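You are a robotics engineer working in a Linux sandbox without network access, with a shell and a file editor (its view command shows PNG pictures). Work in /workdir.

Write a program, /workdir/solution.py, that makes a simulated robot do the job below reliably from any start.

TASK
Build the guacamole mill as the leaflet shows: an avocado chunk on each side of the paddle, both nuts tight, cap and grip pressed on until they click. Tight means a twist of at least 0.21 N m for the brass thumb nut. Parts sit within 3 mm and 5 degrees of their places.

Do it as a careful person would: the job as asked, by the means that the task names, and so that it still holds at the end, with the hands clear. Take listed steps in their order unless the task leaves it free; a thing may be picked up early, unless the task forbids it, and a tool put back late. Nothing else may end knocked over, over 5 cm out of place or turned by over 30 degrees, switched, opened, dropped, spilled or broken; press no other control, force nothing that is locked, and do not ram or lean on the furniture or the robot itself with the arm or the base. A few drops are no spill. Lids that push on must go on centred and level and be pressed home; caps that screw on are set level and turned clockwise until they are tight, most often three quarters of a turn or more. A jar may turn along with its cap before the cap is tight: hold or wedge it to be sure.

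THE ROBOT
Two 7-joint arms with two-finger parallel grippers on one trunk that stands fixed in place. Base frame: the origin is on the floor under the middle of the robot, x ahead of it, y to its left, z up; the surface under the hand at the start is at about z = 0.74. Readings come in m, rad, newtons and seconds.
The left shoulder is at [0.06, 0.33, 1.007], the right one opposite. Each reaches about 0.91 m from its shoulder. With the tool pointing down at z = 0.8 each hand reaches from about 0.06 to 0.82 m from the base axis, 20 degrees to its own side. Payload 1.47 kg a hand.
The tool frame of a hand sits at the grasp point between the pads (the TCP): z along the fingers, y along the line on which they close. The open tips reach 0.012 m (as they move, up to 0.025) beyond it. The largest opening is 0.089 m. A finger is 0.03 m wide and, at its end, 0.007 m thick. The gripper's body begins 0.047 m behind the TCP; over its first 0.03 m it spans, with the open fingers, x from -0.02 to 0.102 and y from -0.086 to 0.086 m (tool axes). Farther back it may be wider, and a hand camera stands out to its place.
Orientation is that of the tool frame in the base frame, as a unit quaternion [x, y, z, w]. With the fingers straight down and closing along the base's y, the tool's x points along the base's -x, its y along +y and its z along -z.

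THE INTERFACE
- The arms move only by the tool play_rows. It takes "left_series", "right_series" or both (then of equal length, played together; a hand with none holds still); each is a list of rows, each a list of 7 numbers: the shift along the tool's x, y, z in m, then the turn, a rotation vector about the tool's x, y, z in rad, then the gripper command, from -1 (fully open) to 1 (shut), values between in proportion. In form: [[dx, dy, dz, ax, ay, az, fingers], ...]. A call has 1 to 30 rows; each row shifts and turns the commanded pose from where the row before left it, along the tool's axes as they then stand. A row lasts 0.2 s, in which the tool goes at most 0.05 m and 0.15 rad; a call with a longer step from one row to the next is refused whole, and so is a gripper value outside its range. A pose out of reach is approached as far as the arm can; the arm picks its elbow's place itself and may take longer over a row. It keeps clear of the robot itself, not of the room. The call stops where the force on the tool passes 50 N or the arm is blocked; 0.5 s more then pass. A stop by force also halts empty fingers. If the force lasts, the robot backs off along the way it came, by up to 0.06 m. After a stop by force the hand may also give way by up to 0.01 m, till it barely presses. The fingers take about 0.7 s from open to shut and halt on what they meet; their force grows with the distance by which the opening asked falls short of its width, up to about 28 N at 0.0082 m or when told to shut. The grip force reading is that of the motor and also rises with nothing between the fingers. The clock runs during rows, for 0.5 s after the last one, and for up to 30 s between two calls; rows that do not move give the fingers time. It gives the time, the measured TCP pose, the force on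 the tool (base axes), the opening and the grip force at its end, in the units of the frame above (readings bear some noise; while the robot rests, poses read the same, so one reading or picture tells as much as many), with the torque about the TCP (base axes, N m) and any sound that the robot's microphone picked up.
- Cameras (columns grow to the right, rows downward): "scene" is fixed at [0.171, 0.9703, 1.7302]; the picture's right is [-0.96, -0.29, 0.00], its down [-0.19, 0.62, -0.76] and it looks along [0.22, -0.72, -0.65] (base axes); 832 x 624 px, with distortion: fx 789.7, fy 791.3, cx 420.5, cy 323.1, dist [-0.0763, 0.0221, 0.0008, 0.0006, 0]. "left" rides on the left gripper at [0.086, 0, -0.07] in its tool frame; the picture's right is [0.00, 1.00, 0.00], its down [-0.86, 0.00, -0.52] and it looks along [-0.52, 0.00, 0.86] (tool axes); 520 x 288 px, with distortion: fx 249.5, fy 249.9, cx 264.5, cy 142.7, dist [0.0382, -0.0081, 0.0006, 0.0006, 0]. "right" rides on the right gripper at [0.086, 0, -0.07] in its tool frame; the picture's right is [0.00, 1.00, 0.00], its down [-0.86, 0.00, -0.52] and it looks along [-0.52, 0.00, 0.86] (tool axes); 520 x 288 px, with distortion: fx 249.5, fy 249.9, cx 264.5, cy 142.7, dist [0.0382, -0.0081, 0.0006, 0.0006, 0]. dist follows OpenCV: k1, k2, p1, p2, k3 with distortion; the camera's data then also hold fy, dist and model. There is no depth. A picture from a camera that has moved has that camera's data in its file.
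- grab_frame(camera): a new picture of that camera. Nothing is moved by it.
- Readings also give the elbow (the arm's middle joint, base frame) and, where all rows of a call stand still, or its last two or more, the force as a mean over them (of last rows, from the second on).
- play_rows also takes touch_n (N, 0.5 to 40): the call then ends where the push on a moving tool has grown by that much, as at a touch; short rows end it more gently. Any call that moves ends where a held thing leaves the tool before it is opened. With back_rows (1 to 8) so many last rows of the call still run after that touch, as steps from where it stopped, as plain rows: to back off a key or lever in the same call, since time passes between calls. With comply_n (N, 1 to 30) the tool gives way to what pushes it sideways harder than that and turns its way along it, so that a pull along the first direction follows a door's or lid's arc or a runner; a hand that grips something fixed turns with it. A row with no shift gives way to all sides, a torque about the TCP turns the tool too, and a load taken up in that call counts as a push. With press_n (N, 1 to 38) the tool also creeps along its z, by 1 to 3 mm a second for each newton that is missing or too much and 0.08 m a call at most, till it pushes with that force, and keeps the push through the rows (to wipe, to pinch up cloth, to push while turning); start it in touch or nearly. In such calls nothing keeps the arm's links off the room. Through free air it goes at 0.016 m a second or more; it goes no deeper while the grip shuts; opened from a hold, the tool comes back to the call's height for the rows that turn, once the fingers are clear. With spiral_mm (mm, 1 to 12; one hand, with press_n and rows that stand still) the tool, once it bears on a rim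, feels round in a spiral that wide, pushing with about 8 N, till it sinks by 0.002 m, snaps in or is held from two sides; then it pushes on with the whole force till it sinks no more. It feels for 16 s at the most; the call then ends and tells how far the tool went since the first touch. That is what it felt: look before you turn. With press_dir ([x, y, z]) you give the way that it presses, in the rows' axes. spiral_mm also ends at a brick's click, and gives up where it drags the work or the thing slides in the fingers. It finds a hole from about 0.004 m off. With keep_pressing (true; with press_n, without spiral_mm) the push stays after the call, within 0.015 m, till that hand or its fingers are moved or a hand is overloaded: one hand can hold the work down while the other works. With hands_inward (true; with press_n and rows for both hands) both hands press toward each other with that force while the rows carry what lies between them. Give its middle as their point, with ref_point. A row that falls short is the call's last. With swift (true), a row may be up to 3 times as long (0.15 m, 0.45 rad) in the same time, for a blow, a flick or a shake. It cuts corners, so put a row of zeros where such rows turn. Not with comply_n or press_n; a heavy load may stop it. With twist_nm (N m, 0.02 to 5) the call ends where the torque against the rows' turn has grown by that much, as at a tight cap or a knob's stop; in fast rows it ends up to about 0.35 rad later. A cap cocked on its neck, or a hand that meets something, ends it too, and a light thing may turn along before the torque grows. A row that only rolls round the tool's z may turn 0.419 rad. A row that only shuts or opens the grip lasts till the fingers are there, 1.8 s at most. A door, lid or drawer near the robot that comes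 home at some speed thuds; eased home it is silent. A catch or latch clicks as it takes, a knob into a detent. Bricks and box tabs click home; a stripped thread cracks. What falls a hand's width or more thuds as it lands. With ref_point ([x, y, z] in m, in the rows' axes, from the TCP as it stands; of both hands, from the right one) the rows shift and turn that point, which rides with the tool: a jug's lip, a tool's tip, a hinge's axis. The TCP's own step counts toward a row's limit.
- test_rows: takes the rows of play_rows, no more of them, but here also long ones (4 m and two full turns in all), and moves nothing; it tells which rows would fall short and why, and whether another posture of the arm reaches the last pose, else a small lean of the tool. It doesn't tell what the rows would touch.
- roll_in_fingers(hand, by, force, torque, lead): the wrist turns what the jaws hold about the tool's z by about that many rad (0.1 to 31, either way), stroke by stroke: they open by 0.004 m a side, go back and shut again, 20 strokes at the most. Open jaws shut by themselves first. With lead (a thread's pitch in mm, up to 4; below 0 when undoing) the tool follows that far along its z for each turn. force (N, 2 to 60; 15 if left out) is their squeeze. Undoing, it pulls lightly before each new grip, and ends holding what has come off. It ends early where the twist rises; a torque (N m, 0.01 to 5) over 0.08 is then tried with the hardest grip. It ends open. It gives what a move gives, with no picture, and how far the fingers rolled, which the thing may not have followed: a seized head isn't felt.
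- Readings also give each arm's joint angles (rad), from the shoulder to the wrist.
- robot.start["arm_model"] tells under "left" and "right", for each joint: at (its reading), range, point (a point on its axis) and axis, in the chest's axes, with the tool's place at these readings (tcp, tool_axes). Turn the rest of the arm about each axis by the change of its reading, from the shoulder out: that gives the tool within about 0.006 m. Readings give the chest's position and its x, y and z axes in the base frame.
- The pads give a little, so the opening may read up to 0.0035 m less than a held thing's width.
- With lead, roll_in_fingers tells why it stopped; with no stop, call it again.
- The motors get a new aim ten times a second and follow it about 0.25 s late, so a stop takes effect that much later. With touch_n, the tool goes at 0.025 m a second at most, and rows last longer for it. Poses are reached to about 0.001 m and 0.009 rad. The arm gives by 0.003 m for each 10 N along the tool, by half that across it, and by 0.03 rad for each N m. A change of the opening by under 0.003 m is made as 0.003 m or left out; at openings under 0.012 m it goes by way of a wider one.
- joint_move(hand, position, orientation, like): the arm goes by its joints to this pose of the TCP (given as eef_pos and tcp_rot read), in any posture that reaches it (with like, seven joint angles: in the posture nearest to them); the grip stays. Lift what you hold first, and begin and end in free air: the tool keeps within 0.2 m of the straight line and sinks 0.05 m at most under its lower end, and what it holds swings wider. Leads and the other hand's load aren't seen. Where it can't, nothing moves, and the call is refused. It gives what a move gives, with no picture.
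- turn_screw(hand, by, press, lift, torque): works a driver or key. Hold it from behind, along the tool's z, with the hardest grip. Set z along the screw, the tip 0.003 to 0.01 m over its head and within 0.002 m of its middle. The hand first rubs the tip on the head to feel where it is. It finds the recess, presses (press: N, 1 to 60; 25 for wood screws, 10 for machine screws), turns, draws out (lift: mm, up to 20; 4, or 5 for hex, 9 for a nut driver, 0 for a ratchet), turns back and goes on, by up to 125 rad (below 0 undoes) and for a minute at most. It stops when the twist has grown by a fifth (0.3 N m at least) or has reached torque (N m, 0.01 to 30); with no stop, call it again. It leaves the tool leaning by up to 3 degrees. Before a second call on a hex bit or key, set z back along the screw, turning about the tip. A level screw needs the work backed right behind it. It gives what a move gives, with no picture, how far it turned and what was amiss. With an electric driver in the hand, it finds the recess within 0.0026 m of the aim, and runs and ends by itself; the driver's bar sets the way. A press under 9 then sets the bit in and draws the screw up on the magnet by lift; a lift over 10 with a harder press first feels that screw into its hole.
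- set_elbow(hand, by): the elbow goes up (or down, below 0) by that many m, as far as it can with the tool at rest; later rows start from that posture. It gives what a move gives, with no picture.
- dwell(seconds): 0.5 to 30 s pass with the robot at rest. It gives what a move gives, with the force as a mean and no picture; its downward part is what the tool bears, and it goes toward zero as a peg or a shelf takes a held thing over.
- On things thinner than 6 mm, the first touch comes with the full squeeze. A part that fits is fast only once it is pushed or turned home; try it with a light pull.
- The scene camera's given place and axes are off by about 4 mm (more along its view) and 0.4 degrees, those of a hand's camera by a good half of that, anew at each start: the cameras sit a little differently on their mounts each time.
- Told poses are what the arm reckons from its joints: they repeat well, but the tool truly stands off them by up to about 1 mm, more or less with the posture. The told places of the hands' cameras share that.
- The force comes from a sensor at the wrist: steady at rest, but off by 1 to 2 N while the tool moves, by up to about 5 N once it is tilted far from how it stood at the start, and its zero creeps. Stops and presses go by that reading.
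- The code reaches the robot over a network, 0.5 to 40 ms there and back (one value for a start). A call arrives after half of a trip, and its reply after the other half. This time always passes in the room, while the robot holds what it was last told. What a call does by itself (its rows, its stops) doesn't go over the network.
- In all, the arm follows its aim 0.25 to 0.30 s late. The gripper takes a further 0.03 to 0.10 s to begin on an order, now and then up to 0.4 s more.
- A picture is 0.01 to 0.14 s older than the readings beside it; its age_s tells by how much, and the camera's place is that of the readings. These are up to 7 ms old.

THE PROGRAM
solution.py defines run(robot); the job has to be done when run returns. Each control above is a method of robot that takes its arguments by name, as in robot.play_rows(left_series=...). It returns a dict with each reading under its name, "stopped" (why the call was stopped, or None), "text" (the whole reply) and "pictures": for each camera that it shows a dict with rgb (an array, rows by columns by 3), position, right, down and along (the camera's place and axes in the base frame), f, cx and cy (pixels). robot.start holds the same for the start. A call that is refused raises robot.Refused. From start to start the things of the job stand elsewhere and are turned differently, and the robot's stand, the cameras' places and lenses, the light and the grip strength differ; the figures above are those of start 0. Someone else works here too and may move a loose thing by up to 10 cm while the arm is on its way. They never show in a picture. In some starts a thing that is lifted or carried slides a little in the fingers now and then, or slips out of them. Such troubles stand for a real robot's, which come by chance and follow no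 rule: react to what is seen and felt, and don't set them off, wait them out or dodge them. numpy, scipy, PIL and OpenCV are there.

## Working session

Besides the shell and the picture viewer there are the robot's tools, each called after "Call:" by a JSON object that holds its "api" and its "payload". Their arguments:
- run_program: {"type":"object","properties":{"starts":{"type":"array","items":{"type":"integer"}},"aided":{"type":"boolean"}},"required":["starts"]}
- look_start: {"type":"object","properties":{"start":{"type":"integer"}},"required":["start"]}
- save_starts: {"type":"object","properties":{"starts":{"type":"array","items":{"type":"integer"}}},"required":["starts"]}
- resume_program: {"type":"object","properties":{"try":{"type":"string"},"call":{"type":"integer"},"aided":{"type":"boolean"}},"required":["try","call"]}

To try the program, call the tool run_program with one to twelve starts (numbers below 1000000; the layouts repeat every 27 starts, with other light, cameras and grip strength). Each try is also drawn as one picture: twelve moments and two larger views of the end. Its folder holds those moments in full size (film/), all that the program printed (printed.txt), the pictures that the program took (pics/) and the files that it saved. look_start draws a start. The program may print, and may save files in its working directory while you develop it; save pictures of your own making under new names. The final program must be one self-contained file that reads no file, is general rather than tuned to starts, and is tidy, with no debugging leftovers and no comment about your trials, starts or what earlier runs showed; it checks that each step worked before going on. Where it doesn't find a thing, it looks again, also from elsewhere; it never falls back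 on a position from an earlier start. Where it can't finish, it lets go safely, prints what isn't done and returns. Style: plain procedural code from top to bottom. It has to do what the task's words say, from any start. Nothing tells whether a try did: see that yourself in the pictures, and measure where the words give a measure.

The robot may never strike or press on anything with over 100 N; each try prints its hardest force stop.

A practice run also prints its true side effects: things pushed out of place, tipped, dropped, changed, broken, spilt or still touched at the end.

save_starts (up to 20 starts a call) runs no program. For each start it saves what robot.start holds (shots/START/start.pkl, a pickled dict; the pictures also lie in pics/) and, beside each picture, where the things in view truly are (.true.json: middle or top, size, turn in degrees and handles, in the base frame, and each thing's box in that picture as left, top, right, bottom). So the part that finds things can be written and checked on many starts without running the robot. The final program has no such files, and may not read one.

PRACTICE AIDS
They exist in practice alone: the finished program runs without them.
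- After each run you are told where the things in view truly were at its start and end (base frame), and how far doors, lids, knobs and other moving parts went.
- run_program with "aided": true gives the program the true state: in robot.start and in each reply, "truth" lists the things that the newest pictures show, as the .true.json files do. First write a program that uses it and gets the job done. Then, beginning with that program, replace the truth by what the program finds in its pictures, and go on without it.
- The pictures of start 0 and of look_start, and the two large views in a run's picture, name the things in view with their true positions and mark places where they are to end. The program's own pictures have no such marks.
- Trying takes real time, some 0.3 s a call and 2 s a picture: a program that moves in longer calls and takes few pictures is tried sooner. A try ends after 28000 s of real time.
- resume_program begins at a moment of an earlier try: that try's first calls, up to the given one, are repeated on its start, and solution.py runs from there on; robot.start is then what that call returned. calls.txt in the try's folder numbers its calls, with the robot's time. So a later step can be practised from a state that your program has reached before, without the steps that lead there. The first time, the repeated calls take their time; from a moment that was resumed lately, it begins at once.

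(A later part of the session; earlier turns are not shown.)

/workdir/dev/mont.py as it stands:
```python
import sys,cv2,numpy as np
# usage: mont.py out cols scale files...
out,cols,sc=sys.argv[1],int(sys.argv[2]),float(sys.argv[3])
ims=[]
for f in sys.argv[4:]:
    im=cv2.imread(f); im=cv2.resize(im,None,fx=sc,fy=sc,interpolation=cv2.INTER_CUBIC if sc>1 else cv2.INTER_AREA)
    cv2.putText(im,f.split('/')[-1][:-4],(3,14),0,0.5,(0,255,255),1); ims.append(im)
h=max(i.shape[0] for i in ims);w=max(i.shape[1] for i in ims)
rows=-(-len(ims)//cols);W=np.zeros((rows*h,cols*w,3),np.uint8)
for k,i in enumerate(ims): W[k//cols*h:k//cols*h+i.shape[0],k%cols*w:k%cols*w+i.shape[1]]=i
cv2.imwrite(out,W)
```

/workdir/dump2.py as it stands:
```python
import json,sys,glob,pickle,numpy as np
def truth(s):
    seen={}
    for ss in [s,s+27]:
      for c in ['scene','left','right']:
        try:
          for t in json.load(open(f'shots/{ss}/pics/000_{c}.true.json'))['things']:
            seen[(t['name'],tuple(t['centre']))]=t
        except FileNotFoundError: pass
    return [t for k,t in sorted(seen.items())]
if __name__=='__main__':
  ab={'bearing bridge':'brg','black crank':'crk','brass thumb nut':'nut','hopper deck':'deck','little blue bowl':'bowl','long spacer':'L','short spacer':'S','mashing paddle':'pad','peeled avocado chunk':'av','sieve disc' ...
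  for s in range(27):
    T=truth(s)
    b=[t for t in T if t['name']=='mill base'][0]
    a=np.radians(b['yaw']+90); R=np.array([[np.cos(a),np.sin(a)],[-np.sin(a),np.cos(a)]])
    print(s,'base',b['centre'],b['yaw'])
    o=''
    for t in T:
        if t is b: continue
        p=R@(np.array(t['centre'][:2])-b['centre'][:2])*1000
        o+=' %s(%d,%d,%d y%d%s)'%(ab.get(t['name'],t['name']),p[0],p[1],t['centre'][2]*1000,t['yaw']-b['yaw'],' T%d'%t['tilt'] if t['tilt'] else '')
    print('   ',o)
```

View /workdir/start0/pics/000_scene.png

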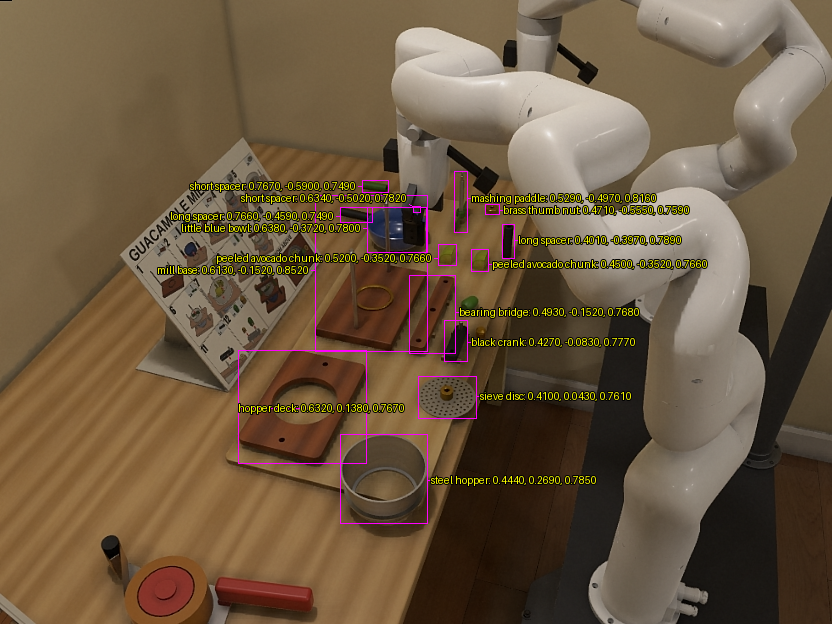

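```bash
cd /workdir; python3 dump2.py; ls runs/006_start4 runs/007_start3 runs/008_start0; cat shots/0/pics/000_left.true.json | head -c 1500
```

```text
0 base [0.613, -0.152, 0.852] -90.0
     brg(-120,0,768 y0) crk(-186,68,777 y0) nut(-142,-403,759 y108) nut(24,-438,752 y49 T50) deck(19,290,767 y0) bowl(25,-220,780 y0) L(-211,-245,789 y-90) L(153,-307,749 y-5 T90) pad(-83,-345,816 y0) av(-162,-199,766 y0) av(-92,-199,766 y0) S(21,-350,782 y190) S(154,-437,749 y179 T90) sv(-203,195,761 y240) hop(-168,421,785 y75)
1 base [0.564, -0.042, 0.852] -91.0
     brg(-120,0,768 y0) crk(-185,67,777 y0) brass shaft cap(-221,4,761 y193) nut(-232,-295,752 y116 T52) nut(0,-362,759 y-86) deck(17,290,767 y0) bowl(25,-219,780 y0) L(-117,-421,789 y-42) L(93,-331,789 y257) pad(-83,-345,816 y0) av(-162,-200,766 y0) av(-92,-200,766 y0) S(-179,-252,782 y-74) S(-78,-268,782 y43) sv(-151,204,761 y0) hop(-152,349,785 y0)
2 base [0.515, 0.0, 0.852] -90.0
     brg(-120,0,768 y0) crk(-185,69,777 y0) nut(-134,-396,759 y67) nut(51,-349,759 y48) deck(20,290,767 y0) bowl(25,-220,780 y0) L(127,-238,777 y-39) L(156,-417,749 y4 T90) pad(-85,-345,816 y0) av(-163,-200,766 y0) av(-93,-200,766 y0) S(-209,-198,782 y-47) S(69,-476,749 y90 T90) sv(-150,205,761 y0) hop(-150,350,785 y0)
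3 base [0.565, -0.05, 0.852] -90.0
     brg(-119,0,768 y0) crk(-184,69,777 y0) nut(-221,-400,759 y217) nut(-182,-283,759 y-78) deck(20,290,767 y0) bowl(134,-298,774 y8 T13) L(-167,-469,749 y89 T90) L(116,-185,777 y222) pad(-84,-345,816 y0) av(-162,-200,766 y0) av(-92,-200,766 y0) S(-98,-418,782 y-84) S(44,-478,749 y-86 T90) sv(-191,206,761 y242) hop(-138,419,785 y85)
4 base [0.465, 0.0, 0.852] -90.0
     brg(-120,0,768 y0) crk(-185,69,777 y0) brass shaft cap(-169,-135,761 y172) nut(-212,-279,759 y-60) nut(-21,-405,759 y-28) deck(19,290,767 y0) bowl(33,-225,780 y261) L(-150,-420,789 y127) L(142,-86,755 y167 T85) pad(-85,-345,816 y0) av(-163,-200,766 y0) av(-93,-200,766 y0) S(51,-473,749 y-87 T90) S(97,-345,782 y24) sv(-183,202,761 y-14) hop(-183,384,785 y142)
5 base [0.465, -0.05, 0.852] -90.0
     brg(-120,0,768 y0) crk(-185,69,777 y0) nut(-196,-441,750 y-10 T30) nut(-39,-356,759 y-20) deck(19,290,767 y0) bowl(24,-220,780 y0) L(-127,-271,789 y167) L(114,-312,777 y-4) pad(-85,-345,816 y0) av(-163,-200,766 y0) av(-93,-200,766 y0) S(-218,-190,782 y-43) S(-50,-420,782 y64) sv(-150,205,761 y0) hop(-181,393,785 y248)
6 base [0.459, -0.153, 0.852] -91.0
     brg(-120,0,768 y0) crk(-185,67,777 y0) nut(-128,-289,759 y-20) nut(-7,-429,759 y-32) deck(17,290,767 y0) bowl(25,-219,780 y0) L(58,-344,789 y154) L(120,-66,777 y-47) pad(-82,-345,816 y0) av(-162,-200,766 y0) av(-92,-200,766 y0) S(-129,-360,782 y-79) S(-71,-418,782 y206) sv(-206,207,761 y188) hop(-161,413,785 y221)
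7 base [0.615, -0.05, 0.852] -90.0
     brg(-120,0,768 y0) crk(-185,69,777 y0) nut(-235,-279,749 y170 T25) nut(-165,-289,759 y71) deck(20,290,767 y0) bowl(25,-220,780 y0) L(84,-410,789 y-71) L(134,-255,777 y43) pad(-84,-345,816 y0) av(-162,-200,766 y0) av(-92,-200,766 y0) S(-192,-382,782 y57) S(21,-409,782 y134) sv(-192,205,761 y13) hop(-184,387,785 y-8)
8 base [0.565, -0.05, 0.852] -90.0
     brg(-119,0,768 y0) crk(-184,69,777 y0) nut(-211,-419,759 y205) nut(-158,-361,759 y262) deck(20,290,767 y0) bowl(25,-220,780 y0) L(-234,-293,777 y231) L(19,-313,789 y-39) pad(-84,-345,816 y0) av(-162,-200,766 y0) av(-92,-200,766 y0) S(-28,-359,782 y252) S(137,-412,749 y183 T90) sv(-149,205,761 y0) hop(-176,369,785 y161)
9 base [0.563, -0.063, 0.852] -90.0
     brg(-119,-1,768 y0) crk(-184,68,777 y0) nut(-219,-392,759 y-4) nut(-206,-271,759 y238) deck(19,290,767 y0) bowl(26,-219,780 y0) L(92,-371,789 y161) L(131,-277,777 y251) pad(-82,-346,816 y0) av(-161,-201,766 y0) av(-91,-201,766 y0) S(-108,-426,782 y130) S(-19,-314,782 y243) sv(-171,209,761 y102) hop(-181,418,785 y237)
10 base [0.613, -0.1, 0.852] -89.0
     brg(-120,0,768 y0) crk(-184,68,777 y0) nut(-188,-393,759 y103) nut(-137,-336,759 y143) deck(19,289,767 y0) bowl(44,-202,780 y102) L(-18,-362,789 y97) L(101,-317,789 y265) pad(-83,-345,816 y0) av(-162,-201,766 y0) av(-92,-200,766 y0) S(-207,-283,782 y90) S(-94,-253,782 y83) sv(-150,203,761 y0) hop(-154,369,785 y266)
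11 base [0.508, -0.06, 0.852] -90.0
     brg(-120,1,768 y0) crk(-185,69,777 y0) nut(-33,-427,759 y235) nut(110,-350,754 y155 T65) deck(20,290,767 y0) bowl(24,-220,780 y0) L(-223,-304,789 y150) L(54,-330,789 y0) pad(-86,-345,816 y0) av(-164,-199,766 y0) av(-94,-200,766 y0) S(-139,-256,782 y206) S(82,-429,782 y66) sv(-165,231,761 y13) hop(-191,439,781 y187 T10)
12 base [0.565, -0.098, 0.852] -90.0
     brg(-119,0,768 y0) crk(-184,69,777 y0) brass shaft cap(-57,141,761 y8) nut(-166,-417,759 y193) nut(43,-357,759 y87) nut(44,-357,759 y87) deck(19,290,767 y0) bowl(25,-220,780 y0) L(-112,-419,789 y193) L(94,-328,789 y255) L(95,-328,789 y255) pad(-84,-345,816 y0) pad(-83,-345,816 y0) av(-162,-199,766 y0) av(-92,-199,766 y0) S(-209,-418,782 y6) S(146,-410,749 y178 T90) sv(-149,205,761 y0) hop(-188,436,782 y-74 T10)
13 base [0.515, 0.0, 0.852] -90.0
     brg(-120,0,768 y0) crk(-185,69,777 y0) nut(-233,-408,753 y-31 T53) nut(-175,-402,759 y124) deck(20,290,767 y0) bowl(25,-220,780 y0) L(-185,-314,789 y-54) L(77,-327,789 y51) pad(-85,-345,816 y0) av(-164,-200,766 y0) av(-94,-200,766 y0) S(-200,-254,782 y134) S(-32,-427,782 y-76) sv(-186,206,761 y-17) hop(-168,415,785 y44)
14 base [0.515, -0.1, 0.852] -90.0
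     brg(-120,0,768 y0) crk(-185,69,777 y0) nut(-210,-345,759 y75) nut(-34,-444,754 y-85 T90) deck(20,290,767 y0) bowl(53,-197,780 y2) L(95,-306,789 y11) L(157,-349,749 y180 T90) pad(-85,-345,816 y0) av(-163,-199,766 y0) av(-93,-199,766 y0) S(-115,-425,782 y69) S(58,-421,782 y62) sv(-205,198,761 y64) hop(-175,378,785 y-16)
15 base [0.465, 0.05, 0.852] -90.0
     brg(-120,0,768 y0) crk(-185,68,777 y0) nut(-161,-260,759 y85) nut(-89,-425,759 y118) deck(19,290,767 y0) bowl(24,-220,780 y0) L(-5,-330,789 y0) L(123,-251,777 y-40) pad(-85,-345,816 y0) av(-163,-200,766 y0) av(-93,-200,766 y0) S(-159,-423,782 y-72) S(13,-461,749 y260 T90) sv(-201,194,761 y172) hop(-159,375,785 y-52)
16 base [0.565, -0.05, 0.852] -90.0
     brg(-119,0,768 y0) crk(-184,69,777 y0) nut(-192,-396,759 y228) nut(114,-384,752 y-53 T50) deck(20,290,767 y0) bowl(25,-220,780 y0) L(-39,-319,789 y249) L(117,-144,777 y84) pad(-84,-345,816 y0) av(-162,-200,766 y0) av(-92,-200,766 y0) S(-208,-296,782 y44) S(-50,-468,749 y267 T90) sv(-149,205,761 y0) hop(-149,350,785 y0)
17 base [0.615, -0.05, 0.852] -90.0
     brg(-120,0,768 y0) crk(-185,69,777 y0) nut(-221,-422,759 y166) nut(70,-438,752 y157 T52) deck(20,290,767 y0) bowl(43,-231,780 y97) L(-176,-256,789 y-39) L(11,-335,789 y-89) pad(-84,-345,816 y0) av(-162,-200,766 y0) av(-92,-200,766 y0) S(-168,-395,782 y46) S(-95,-466,749 y90 T90) sv(-149,205,761 y0) hop(-179,386,785 y71)
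18 base [0.655, -0.1, 0.852] -90.0
     brg(-120,-1,768 y0) crk(-185,68,777 y0) nut(-173,-410,759 y239) nut(-157,-319,759 y180) deck(19,290,767 y0) bowl(27,-220,780 y0) L(149,-349,749 y-6 T90) L(151,-316,749 y180 T90) pad(-82,-346,816 y0) av(-162,-200,766 y0) av(-92,-200,766 y0) S(-60,-464,749 y-85 T90) S(84,-429,782 y6) sv(-151,204,761 y0) hop(-133,369,785 y93)
19 base [0.565, -0.1, 0.852] -90.0
     brg(-119,0,768 y0) crk(-184,69,777 y0) nut(-198,-352,759 y95) nut(-157,-403,759 y-70) deck(20,290,767 y0) bowl(25,-220,780 y0) L(19,-427,789 y-26) L(66,-317,789 y-80) pad(-84,-345,816 y0) av(-163,-199,766 y0) av(-93,-199,766 y0) S(-136,-310,782 y162) S(-6,-366,782 y84) sv(-196,196,761 y231) hop(-151,374,785 y-8)
20 base [0.515, -0.1, 0.852] -90.0
     brg(-120,0,768 y0) crk(-185,69,777 y0) nut(-234,-237,752 y-35 T51) nut(-194,-417,759 y200) deck(20,290,767 y0) bowl(25,-220,780 y0) L(-134,-271,789 y243) L(154,-252,777 y-88) pad(-85,-345,816 y0) av(-164,-199,766 y0) av(-94,-199,766 y0) S(34,-461,750 y257 T90) S(75,-473,749 y83 T90) sv(-181,235,761 y165) hop(-167,418,785 y237)
21 base [0.515, 0.0, 0.852] -90.0
     brg(-120,0,768 y0) crk(-185,69,777 y0) nut(-155,-401,759 y53) nut(-41,-395,759 y173) deck(20,290,767 y0) bowl(52,-208,780 y71) L(-55,-248,789 y105) L(36,-309,789 y5) pad(-85,-345,816 y0) av(-163,-200,766 y0) av(-93,-200,766 y0) S(-235,-267,770 y27) S(-122,-349,782 y158) sv(-150,205,761 y0) hop(-148,414,785 y2)
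22 base [0.565, -0.15, 0.852] -90.0
     brg(-119,0,768 y0) crk(-184,68,777 y0) nut(-182,-302,759 y101) nut(-128,-404,759 y5) deck(20,290,767 y0) bowl(25,-220,780 y0) L(94,-474,749 y95 T90) L(147,-277,777 y13) pad(-84,-345,816 y0) av(-163,-199,766 y0) av(-93,-199,766 y0) S(-82,-469,749 y269 T90) S(-41,-412,782 y228) sv(-178,229,761 y218) hop(-148,417,785 y189)
23 base [0.563, -0.141, 0.852] -89.0
     brg(-120,0,768 y0) crk(-185,68,777 y0) nut(-145,-427,759 y-14) nut(-31,-378,759 y169) deck(19,289,767 y0) bowl(25,-219,780 y0) L(-131,-314,789 y174) L(145,-285,777 y58) pad(-84,-345,816 y0) av(-162,-200,766 y0) av(-92,-200,766 y0) S(-205,-397,782 y126) S(-120,-362,782 y23) sv(-184,191,761 y14) hop(-150,349,785 y0)
24 base [0.51, -0.059, 0.852] -90.0
     brg(-120,0,768 y0) crk(-185,69,777 y0) nut(-166,-279,759 y-8) nut(-118,-425,759 y181) deck(21,290,767 y0) bowl(11,-205,780 y-14) L(-215,-414,789 y184) L(160,-261,777 y-3) pad(-86,-344,816 y0) av(-164,-199,766 y0) av(-94,-199,766 y0) S(-211,-278,782 y262) S(59,-348,782 y10) sv(-192,194,761 y90) hop(-159,411,785 y175)
25 base [0.615, -0.05, 0.852] -90.0
     brg(-120,0,768 y0) crk(-185,69,777 y0) nut(-214,-262,759 y242) nut(101,-349,759 y260) deck(20,290,767 y0) bowl(25,-220,780 y0) L(-206,-307,789 y-79) L(123,-263,777 y-40) pad(-84,-345,816 y0) av(-162,-200,766 y0) av(-92,-200,766 y0) S(-74,-268,782 y-65) S(105,-473,749 y-90 T90) sv(-134,195,761 y208) hop(-175,378,785 y127)
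26 base [0.615, -0.05, 0.852] -90.0
     brg(-120,0,768 y0) crk(-185,69,777 y0) nut(-205,-332,759 y197) nut(-75,-444,754 y270 T90) deck(20,290,767 y0) bowl(35,-206,780 y-15) L(65,-380,789 y-28) L(154,-291,777 y-89) pad(-84,-345,816 y0) av(-162,-200,766 y0) av(-92,-200,766 y0) S(-69,-252,782 y17) S(13,-416,782 y134) sv(-187,222,761 y99) hop(-191,393,785 y-54)
runs/006_start4:
a_cap.pkl
a_cap.png
b_nut.pkl
b_nut.png
c_chunk.pkl
c_chunk.png
calls.txt
d_paddle.pkl
d_paddle.png
e_paddletop.pkl
e_paddletop.png
f_paddle.pkl
f_paddle.png
film
film.png
g_crank.pkl
g_crank.png
h_bridge.pkl
h_bridge.png
i_rod.pkl
i_rod.png
j_sieve.pkl
j_sieve.png
k_hopper.pkl
k_hopper.png
l_deck.pkl
l_deck.png
m_hopper.pkl
m_hopper.png
n_leaf.pkl
n_leaf.png
o_leaf.pkl
o_leaf.png
pics
printed.txt
solution.py

runs/007_start3:
calls.txt
f0.pkl
f0.png
f20.pkl
f20.png
f50.pkl
f50.png
film
film.png
g0.pkl
g0.png
g1.pkl
g1.png
g2.pkl
g2.png
g3.pkl
g3.png
g4.pkl
g4.png
log.pkl
pics
printed.txt
sc.pkl
sc.png
solution.py

runs/008_start0:
calls.txt
film
film.png
pics
printed.txt
s0.pkl
s0.png
s1.pkl
s1.png
s2.pkl
s2.png
solution.py
{"time_s": 0.0, "things": [{"name": "mill base", "centre": [0.613, -0.152, 0.852], "size": [0.23, 0.15, 0.199], "yaw": -90.0, "tilt": 0, "foot_top_z": [0.752, 0.951], "box": [43, 102, 242, 229]}, {"name": "little blue bowl", "centre": [0.638, -0.372, 0.78], "size": [0.126, 0.123, 0.056], "yaw": -90.0, "tilt": 0, "foot_top_z": [0.752, 0.808], "box": [-4, 131, 87, 197]}, {"name": "long spacer", "centre": [0.766, -0.459, 0.749], "size": [0.02, 0.02, 0.075], "yaw": -95.0, "tilt": 90, "foot_top_z": [0.736, 0.762], "box": [36, 193, 58, 216]}, {"name": "short spacer", "centre": [0.767, -0.59, 0.749], "size": [0.02, 0.02, 0.06], "yaw": 89.0, "tilt": 90, "foot_top_z": [0.736, 0.762]}, {"name":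 "long spacer", "centre": [0.401, -0.397, 0.789], "size": [0.02, 0.02, 0.075], "yaw": -180.0, "tilt": 0, "foot_top_z": [0.752, 0.827]}, {"name": "short spacer", "centre": [0.634, -0.502, 0.782], "size": [0.02, 0.02, 0.06], "yaw": 100.0, "tilt": 0, "foot_top_z": [0.752, 0.812]}, {"name": "hopper deck", "centre": [0.632, 0.138, 0.767], "size": [0.224, 0.144, 0.012], "yaw": -90.0, "tilt": 0, "foot_top_z": [0.761, 0.773], "box": [273, 115, 408, 185]}, {"name": "steel hopper", "centre": [0.444, 0.269, 0.785], "size": [0.128, 0.128, 0.066], "yaw": -15.0, "tilt": 0, "foot_top_z": [0.752, 0.818], "box": [401, -8, 532, 100]}, {"name": "sieve disc", "centre": [0.41, 0.043, 0.761], "size": [0.1, 0.1, 0.019], "yaw": 150.0, "tilt": 0, "foot_top_z": [0.752, 0.771], "box": [253, -4, 323, 55]}, {"name": "mashing
```

```bash
cd /workdir; python3 dev/mont.py m.png 3 1.25 runs/006_start4/[a-m]_*.png; python3 dev/mont.py m2.png 1 2.8 runs/006_start4/[n-o]_*.png
```

```text
(no output)
```

View /workdir/m.png

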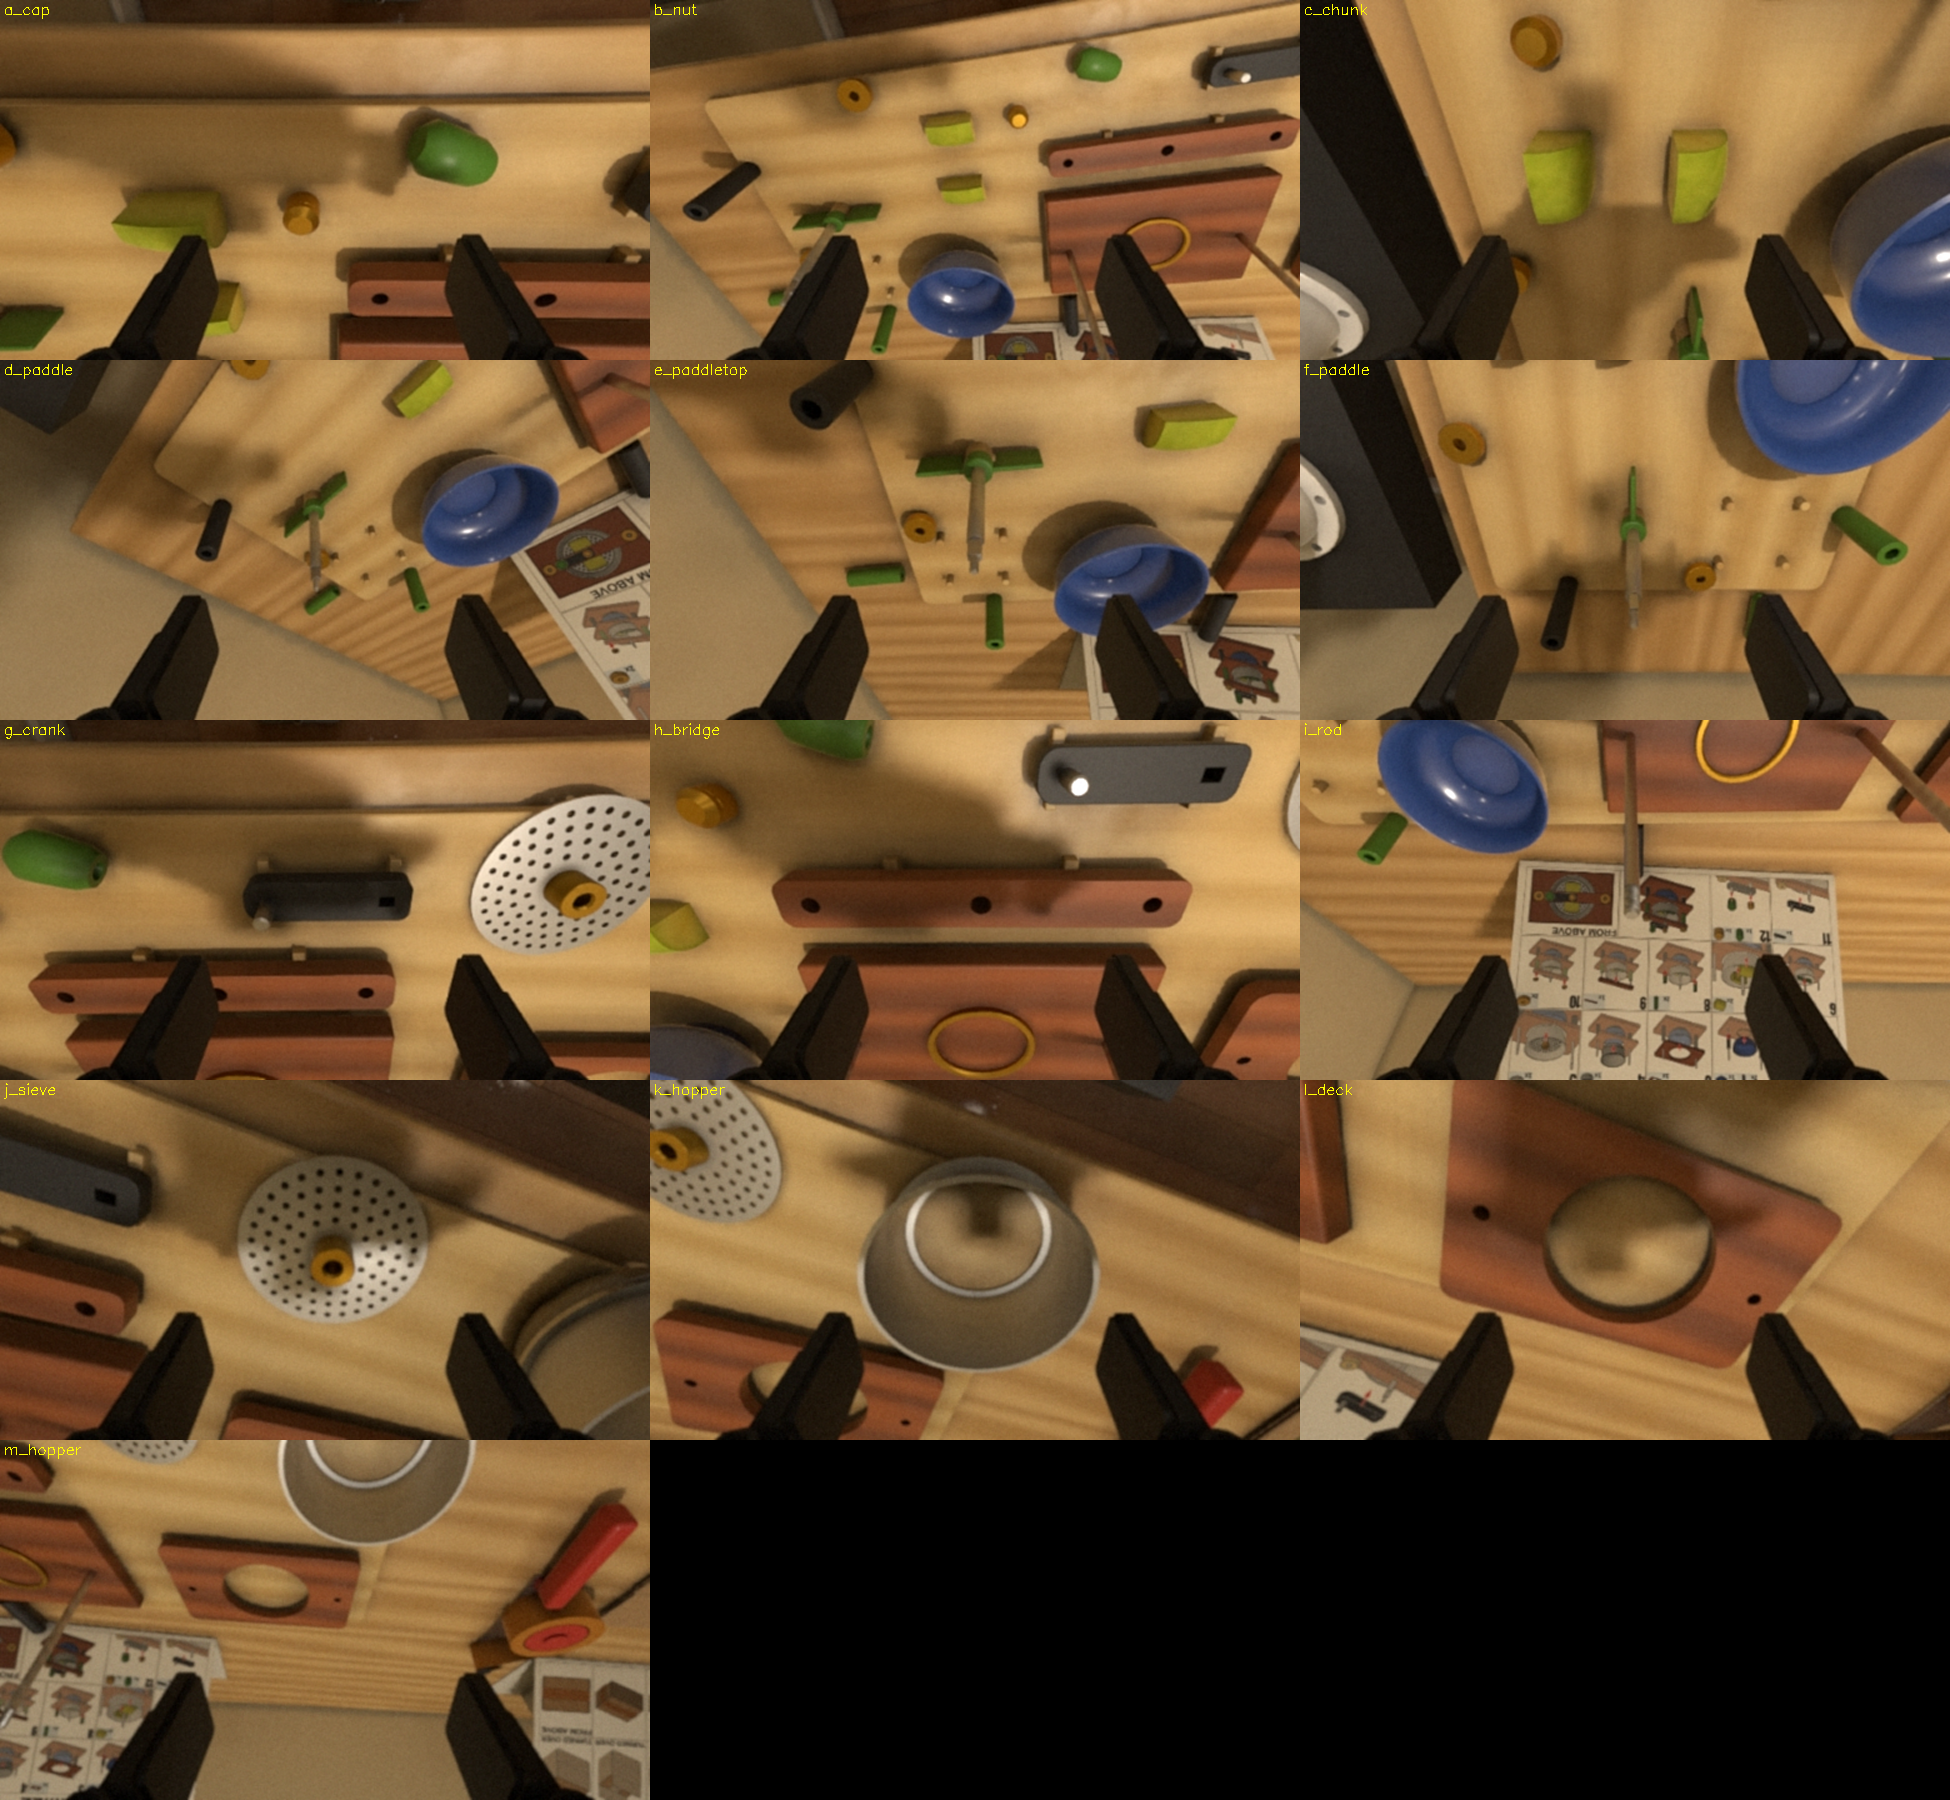

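View /workdir/m2.png

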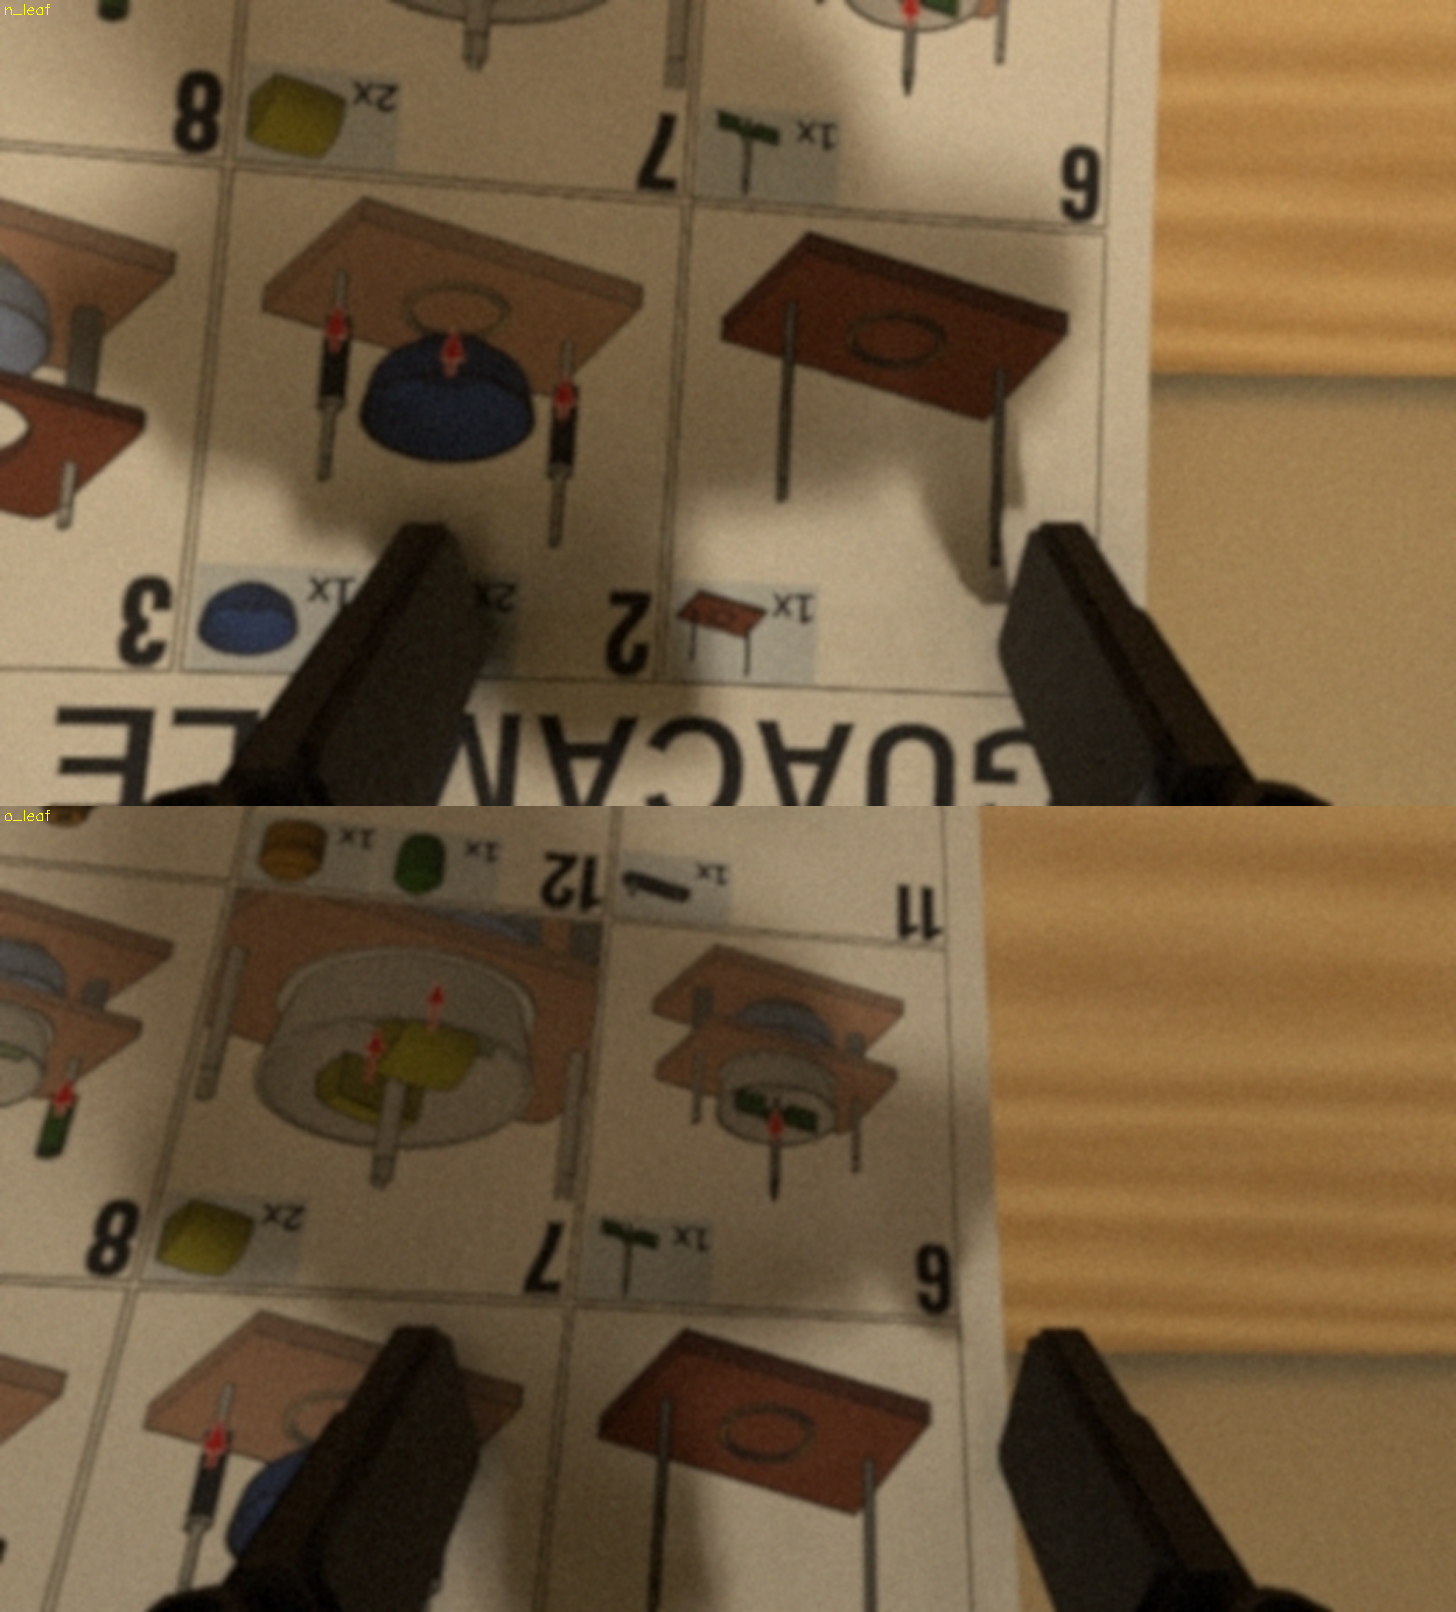

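```bash
cd /workdir; python3 dev/mont.py m.png 3 1.2 runs/007_start3/g[0-4].png runs/007_start3/f*0.png; python3 - <<'E'
import pickle,numpy as np
np.set_printoptions(precision=4,suppress=True,linewidth=170)
st=pickle.load(open('shots/0/start.pkl','rb'))
print(st.keys())
for h in ['left','right']:
    m=st['arm_model'][h]
    for k in m: print(h,k,np.array(m[k]).tolist())
print({k:v for k,v in st['pictures']['left'].items() if k!='rgb'})
E
sed -n '/^def run/,$p' runs/007_start3/solution.py
```

```text
dict_keys(['stopped', 'text', 'time', 'left_eef_pos', 'left_tcp_rot', 'left_ft_force', 'left_ft_torque', 'left_width', 'left_gripper_force', 'left_joint angles', 'left_elbow', 'right_eef_pos', 'right_tcp_rot', 'right_ft_force', 'right_ft_torque', 'right_width', 'right_gripper_force', 'right_joint angles', 'right_elbow', 'chest position', 'chest axes', 'pictures', 'arm_model'])
left at [0.46338, 0.13666, 0.23353, 1.55038, -0.03299, 1.4577, -2.44294]
left range [[-3.05433, 3.05433], [-2.02458, 2.05949], [-3.05433, 3.05433], [-0.05236, 3.15905], [-3.05433, 3.05433], [-1.65806, 3.10669], [-3.05433, 3.05433]]
left point [[0.06, 0.33, 0.0], [0.06, 0.33, 0.0], [0.0957, 0.3122, 0.2903], [0.1355, 0.2787, 0.2833], [0.4044, 0.0561, 0.3219], [0.4044, 0.0561, 0.3219], [0.4627, 0.0073, 0.2249]]
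left axis [[0.0, 0.0, -1.0], [0.447, 0.8945, 0.0], [-0.1218, 0.0609, -0.9907], [0.64, 0.7678, -0.0315], [-0.761, 0.639, 0.1122], [0.6431, 0.7658, 0.0012], [-0.0012, -0.0005, 1.0]]
left slides [False, False, False, False, False, False, False]
left tcp [0.4629, 0.0074, 0.0751]
left tool_axes [[-1.0, -0.0001, -0.0012], [-0.0001, 1.0, 0.0005], [0.0012, 0.0005, -1.0]]
right at [-1.02468, -0.71803, 0.59132, 2.12703, 0.37298, 1.63607, 2.60892]
right range [[-3.05433, 3.05433], [-2.02458, 2.05949], [-3.05433, 3.05433], [-0.05236, 3.15905], [-3.05433, 3.05433], [-1.65806, 3.10669], [-3.05433, 3.05433]]
right point [[0.06, -0.33, 0.0], [0.06, -0.33, 0.0], [-0.0401, -0.1653, 0.2207], [0.0019, -0.1781, 0.2493], [0.307, -0.324, 0.3439], [0.307, -0.324, 0.3439], [0.3725, -0.3628, 0.247]]
right axis [[0.0, 0.0, 1.0], [0.8546, 0.5193, 0.0], [-0.3417, 0.5622, 0.7531], [0.4914, 0.7899, -0.3668], [0.8608, -0.5047, 0.0662], [0.506, 0.8625, -0.0035], [-0.001, -0.0035, -1.0]]
right slides [False, False, False, False, False, False, False]
right tcp [0.3724, -0.3633, 0.0972]
right tool_axes [[-1.0, -0.0022, 0.001], [-0.0022, 1.0, -0.0035], [-0.001, -0.0035, -1.0]]
{'position': array([0.3769, 0.0077, 1.1519]), 'right': array([ 0.0013,  1.    , -0.0012]), 'down': array([ 0.8558, -0.0005,  0.5174]), 'along': array([ 0.5174, -0.0017, -0.8558]), 'f': 249.5, 'cx': 264.5, 'cy': 142.7, 'fy': 249.9, 'dist': array([ 0.0382, -0.0081,  0.0006,  0.0006,  0.    ]), 'model': 'radial', 'age_s': 0.04}
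def run(robot):
    init(robot)
    log=[]
    t0=time.time()
    move('left',[0.35,0.42,1.05],down(60))
    jmove('right',[0.42,-0.3,1.08],down(-90))
    print(S['last']['text'])
    h='right'
    for p,y in [([0.3,-0.3,1.05],-90),([0.3,-0.1,1.05],-90),([0.55,-0.1,1.05],-150),([0.55,-0.45,1.05],-180),([0.33,-0.45,1.0],-180),([0.33,-0.45,1.0],-270),([0.33,0.05,1.0],-270),([0.45,-0.3,1.05],-150),([0.42,-0.3,1.08],-90)]:
        q0=S['last'][h+'_joint angles']; a=pose(h)
        move(h,p,down(y)); print(S['last'][h+'_joint angles'],S['last'][h+'_elbow'])
        log.append((q0,a,pose(h),S['last'][h+'_joint angles']))
    pickle.dump(log,open('log.pkl','wb'))
    print('real',time.time()-t0)
    for rows in [[[0]*6+[-1]],[[0]*6+[-1]]*3,[[0.0005,0,0,0,0,0,-1]],[[0.0005,0,0,0,0,0,-1]],[[-0.001,0,0,0,0,0,-1]],[[0,0.0003,0,0,0,0,-1]],[[0,0.0003,0,0,0,0,-1]],[[0,0,0.0003,0,0,0,-1]],[[0,0,0.0003,0,0,0,-1]],[[0,0,0,0.004,0,0,-1]],[[0,0,0,0.004,0,0,-1]],[[0,0,0,0,0,0.004,-1]]]:
        r=play(h,rows); print(rows[0],len(rows),r[h+'_eef_pos'],r[h+'_tcp_rot'],r[h+'_ft_force'],r['time'])
    print('real',time.time()-t0)
    r=robot.test_rows(right_series=[[0.5,0,0,0,0,0,-1],[-0.9,0,0,0,0,0,-1]]); print(r)
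    r=robot.test_rows(right_series=[[0.05,0,0,0,0,0,-1]]); print(r)
    print('real',time.time()-t0)
    # gripper geometry: the left camera looks at the right hand
    move('right',[0.5,-0.10,1.06],down(-90))
    jmove('left',[0.5,0.15,1.12],down(-90,-59))
    shot('left','g0')
    move('right',[0.5,-0.10,1.06],down(-180))
    shot('left','g1')
    grip('right',0.02); shot('left','g2'); shot('right','f20')
    move('right',[0.5,-0.10,1.06],down(-270))
    shot('left','g3')
    grip('right',0.0);shot('left','g4'); shot('right','f0')
    grip('right',0.05); shot('right','f50')
    shot('scene','sc')
    print('real',time.time()-t0)
```

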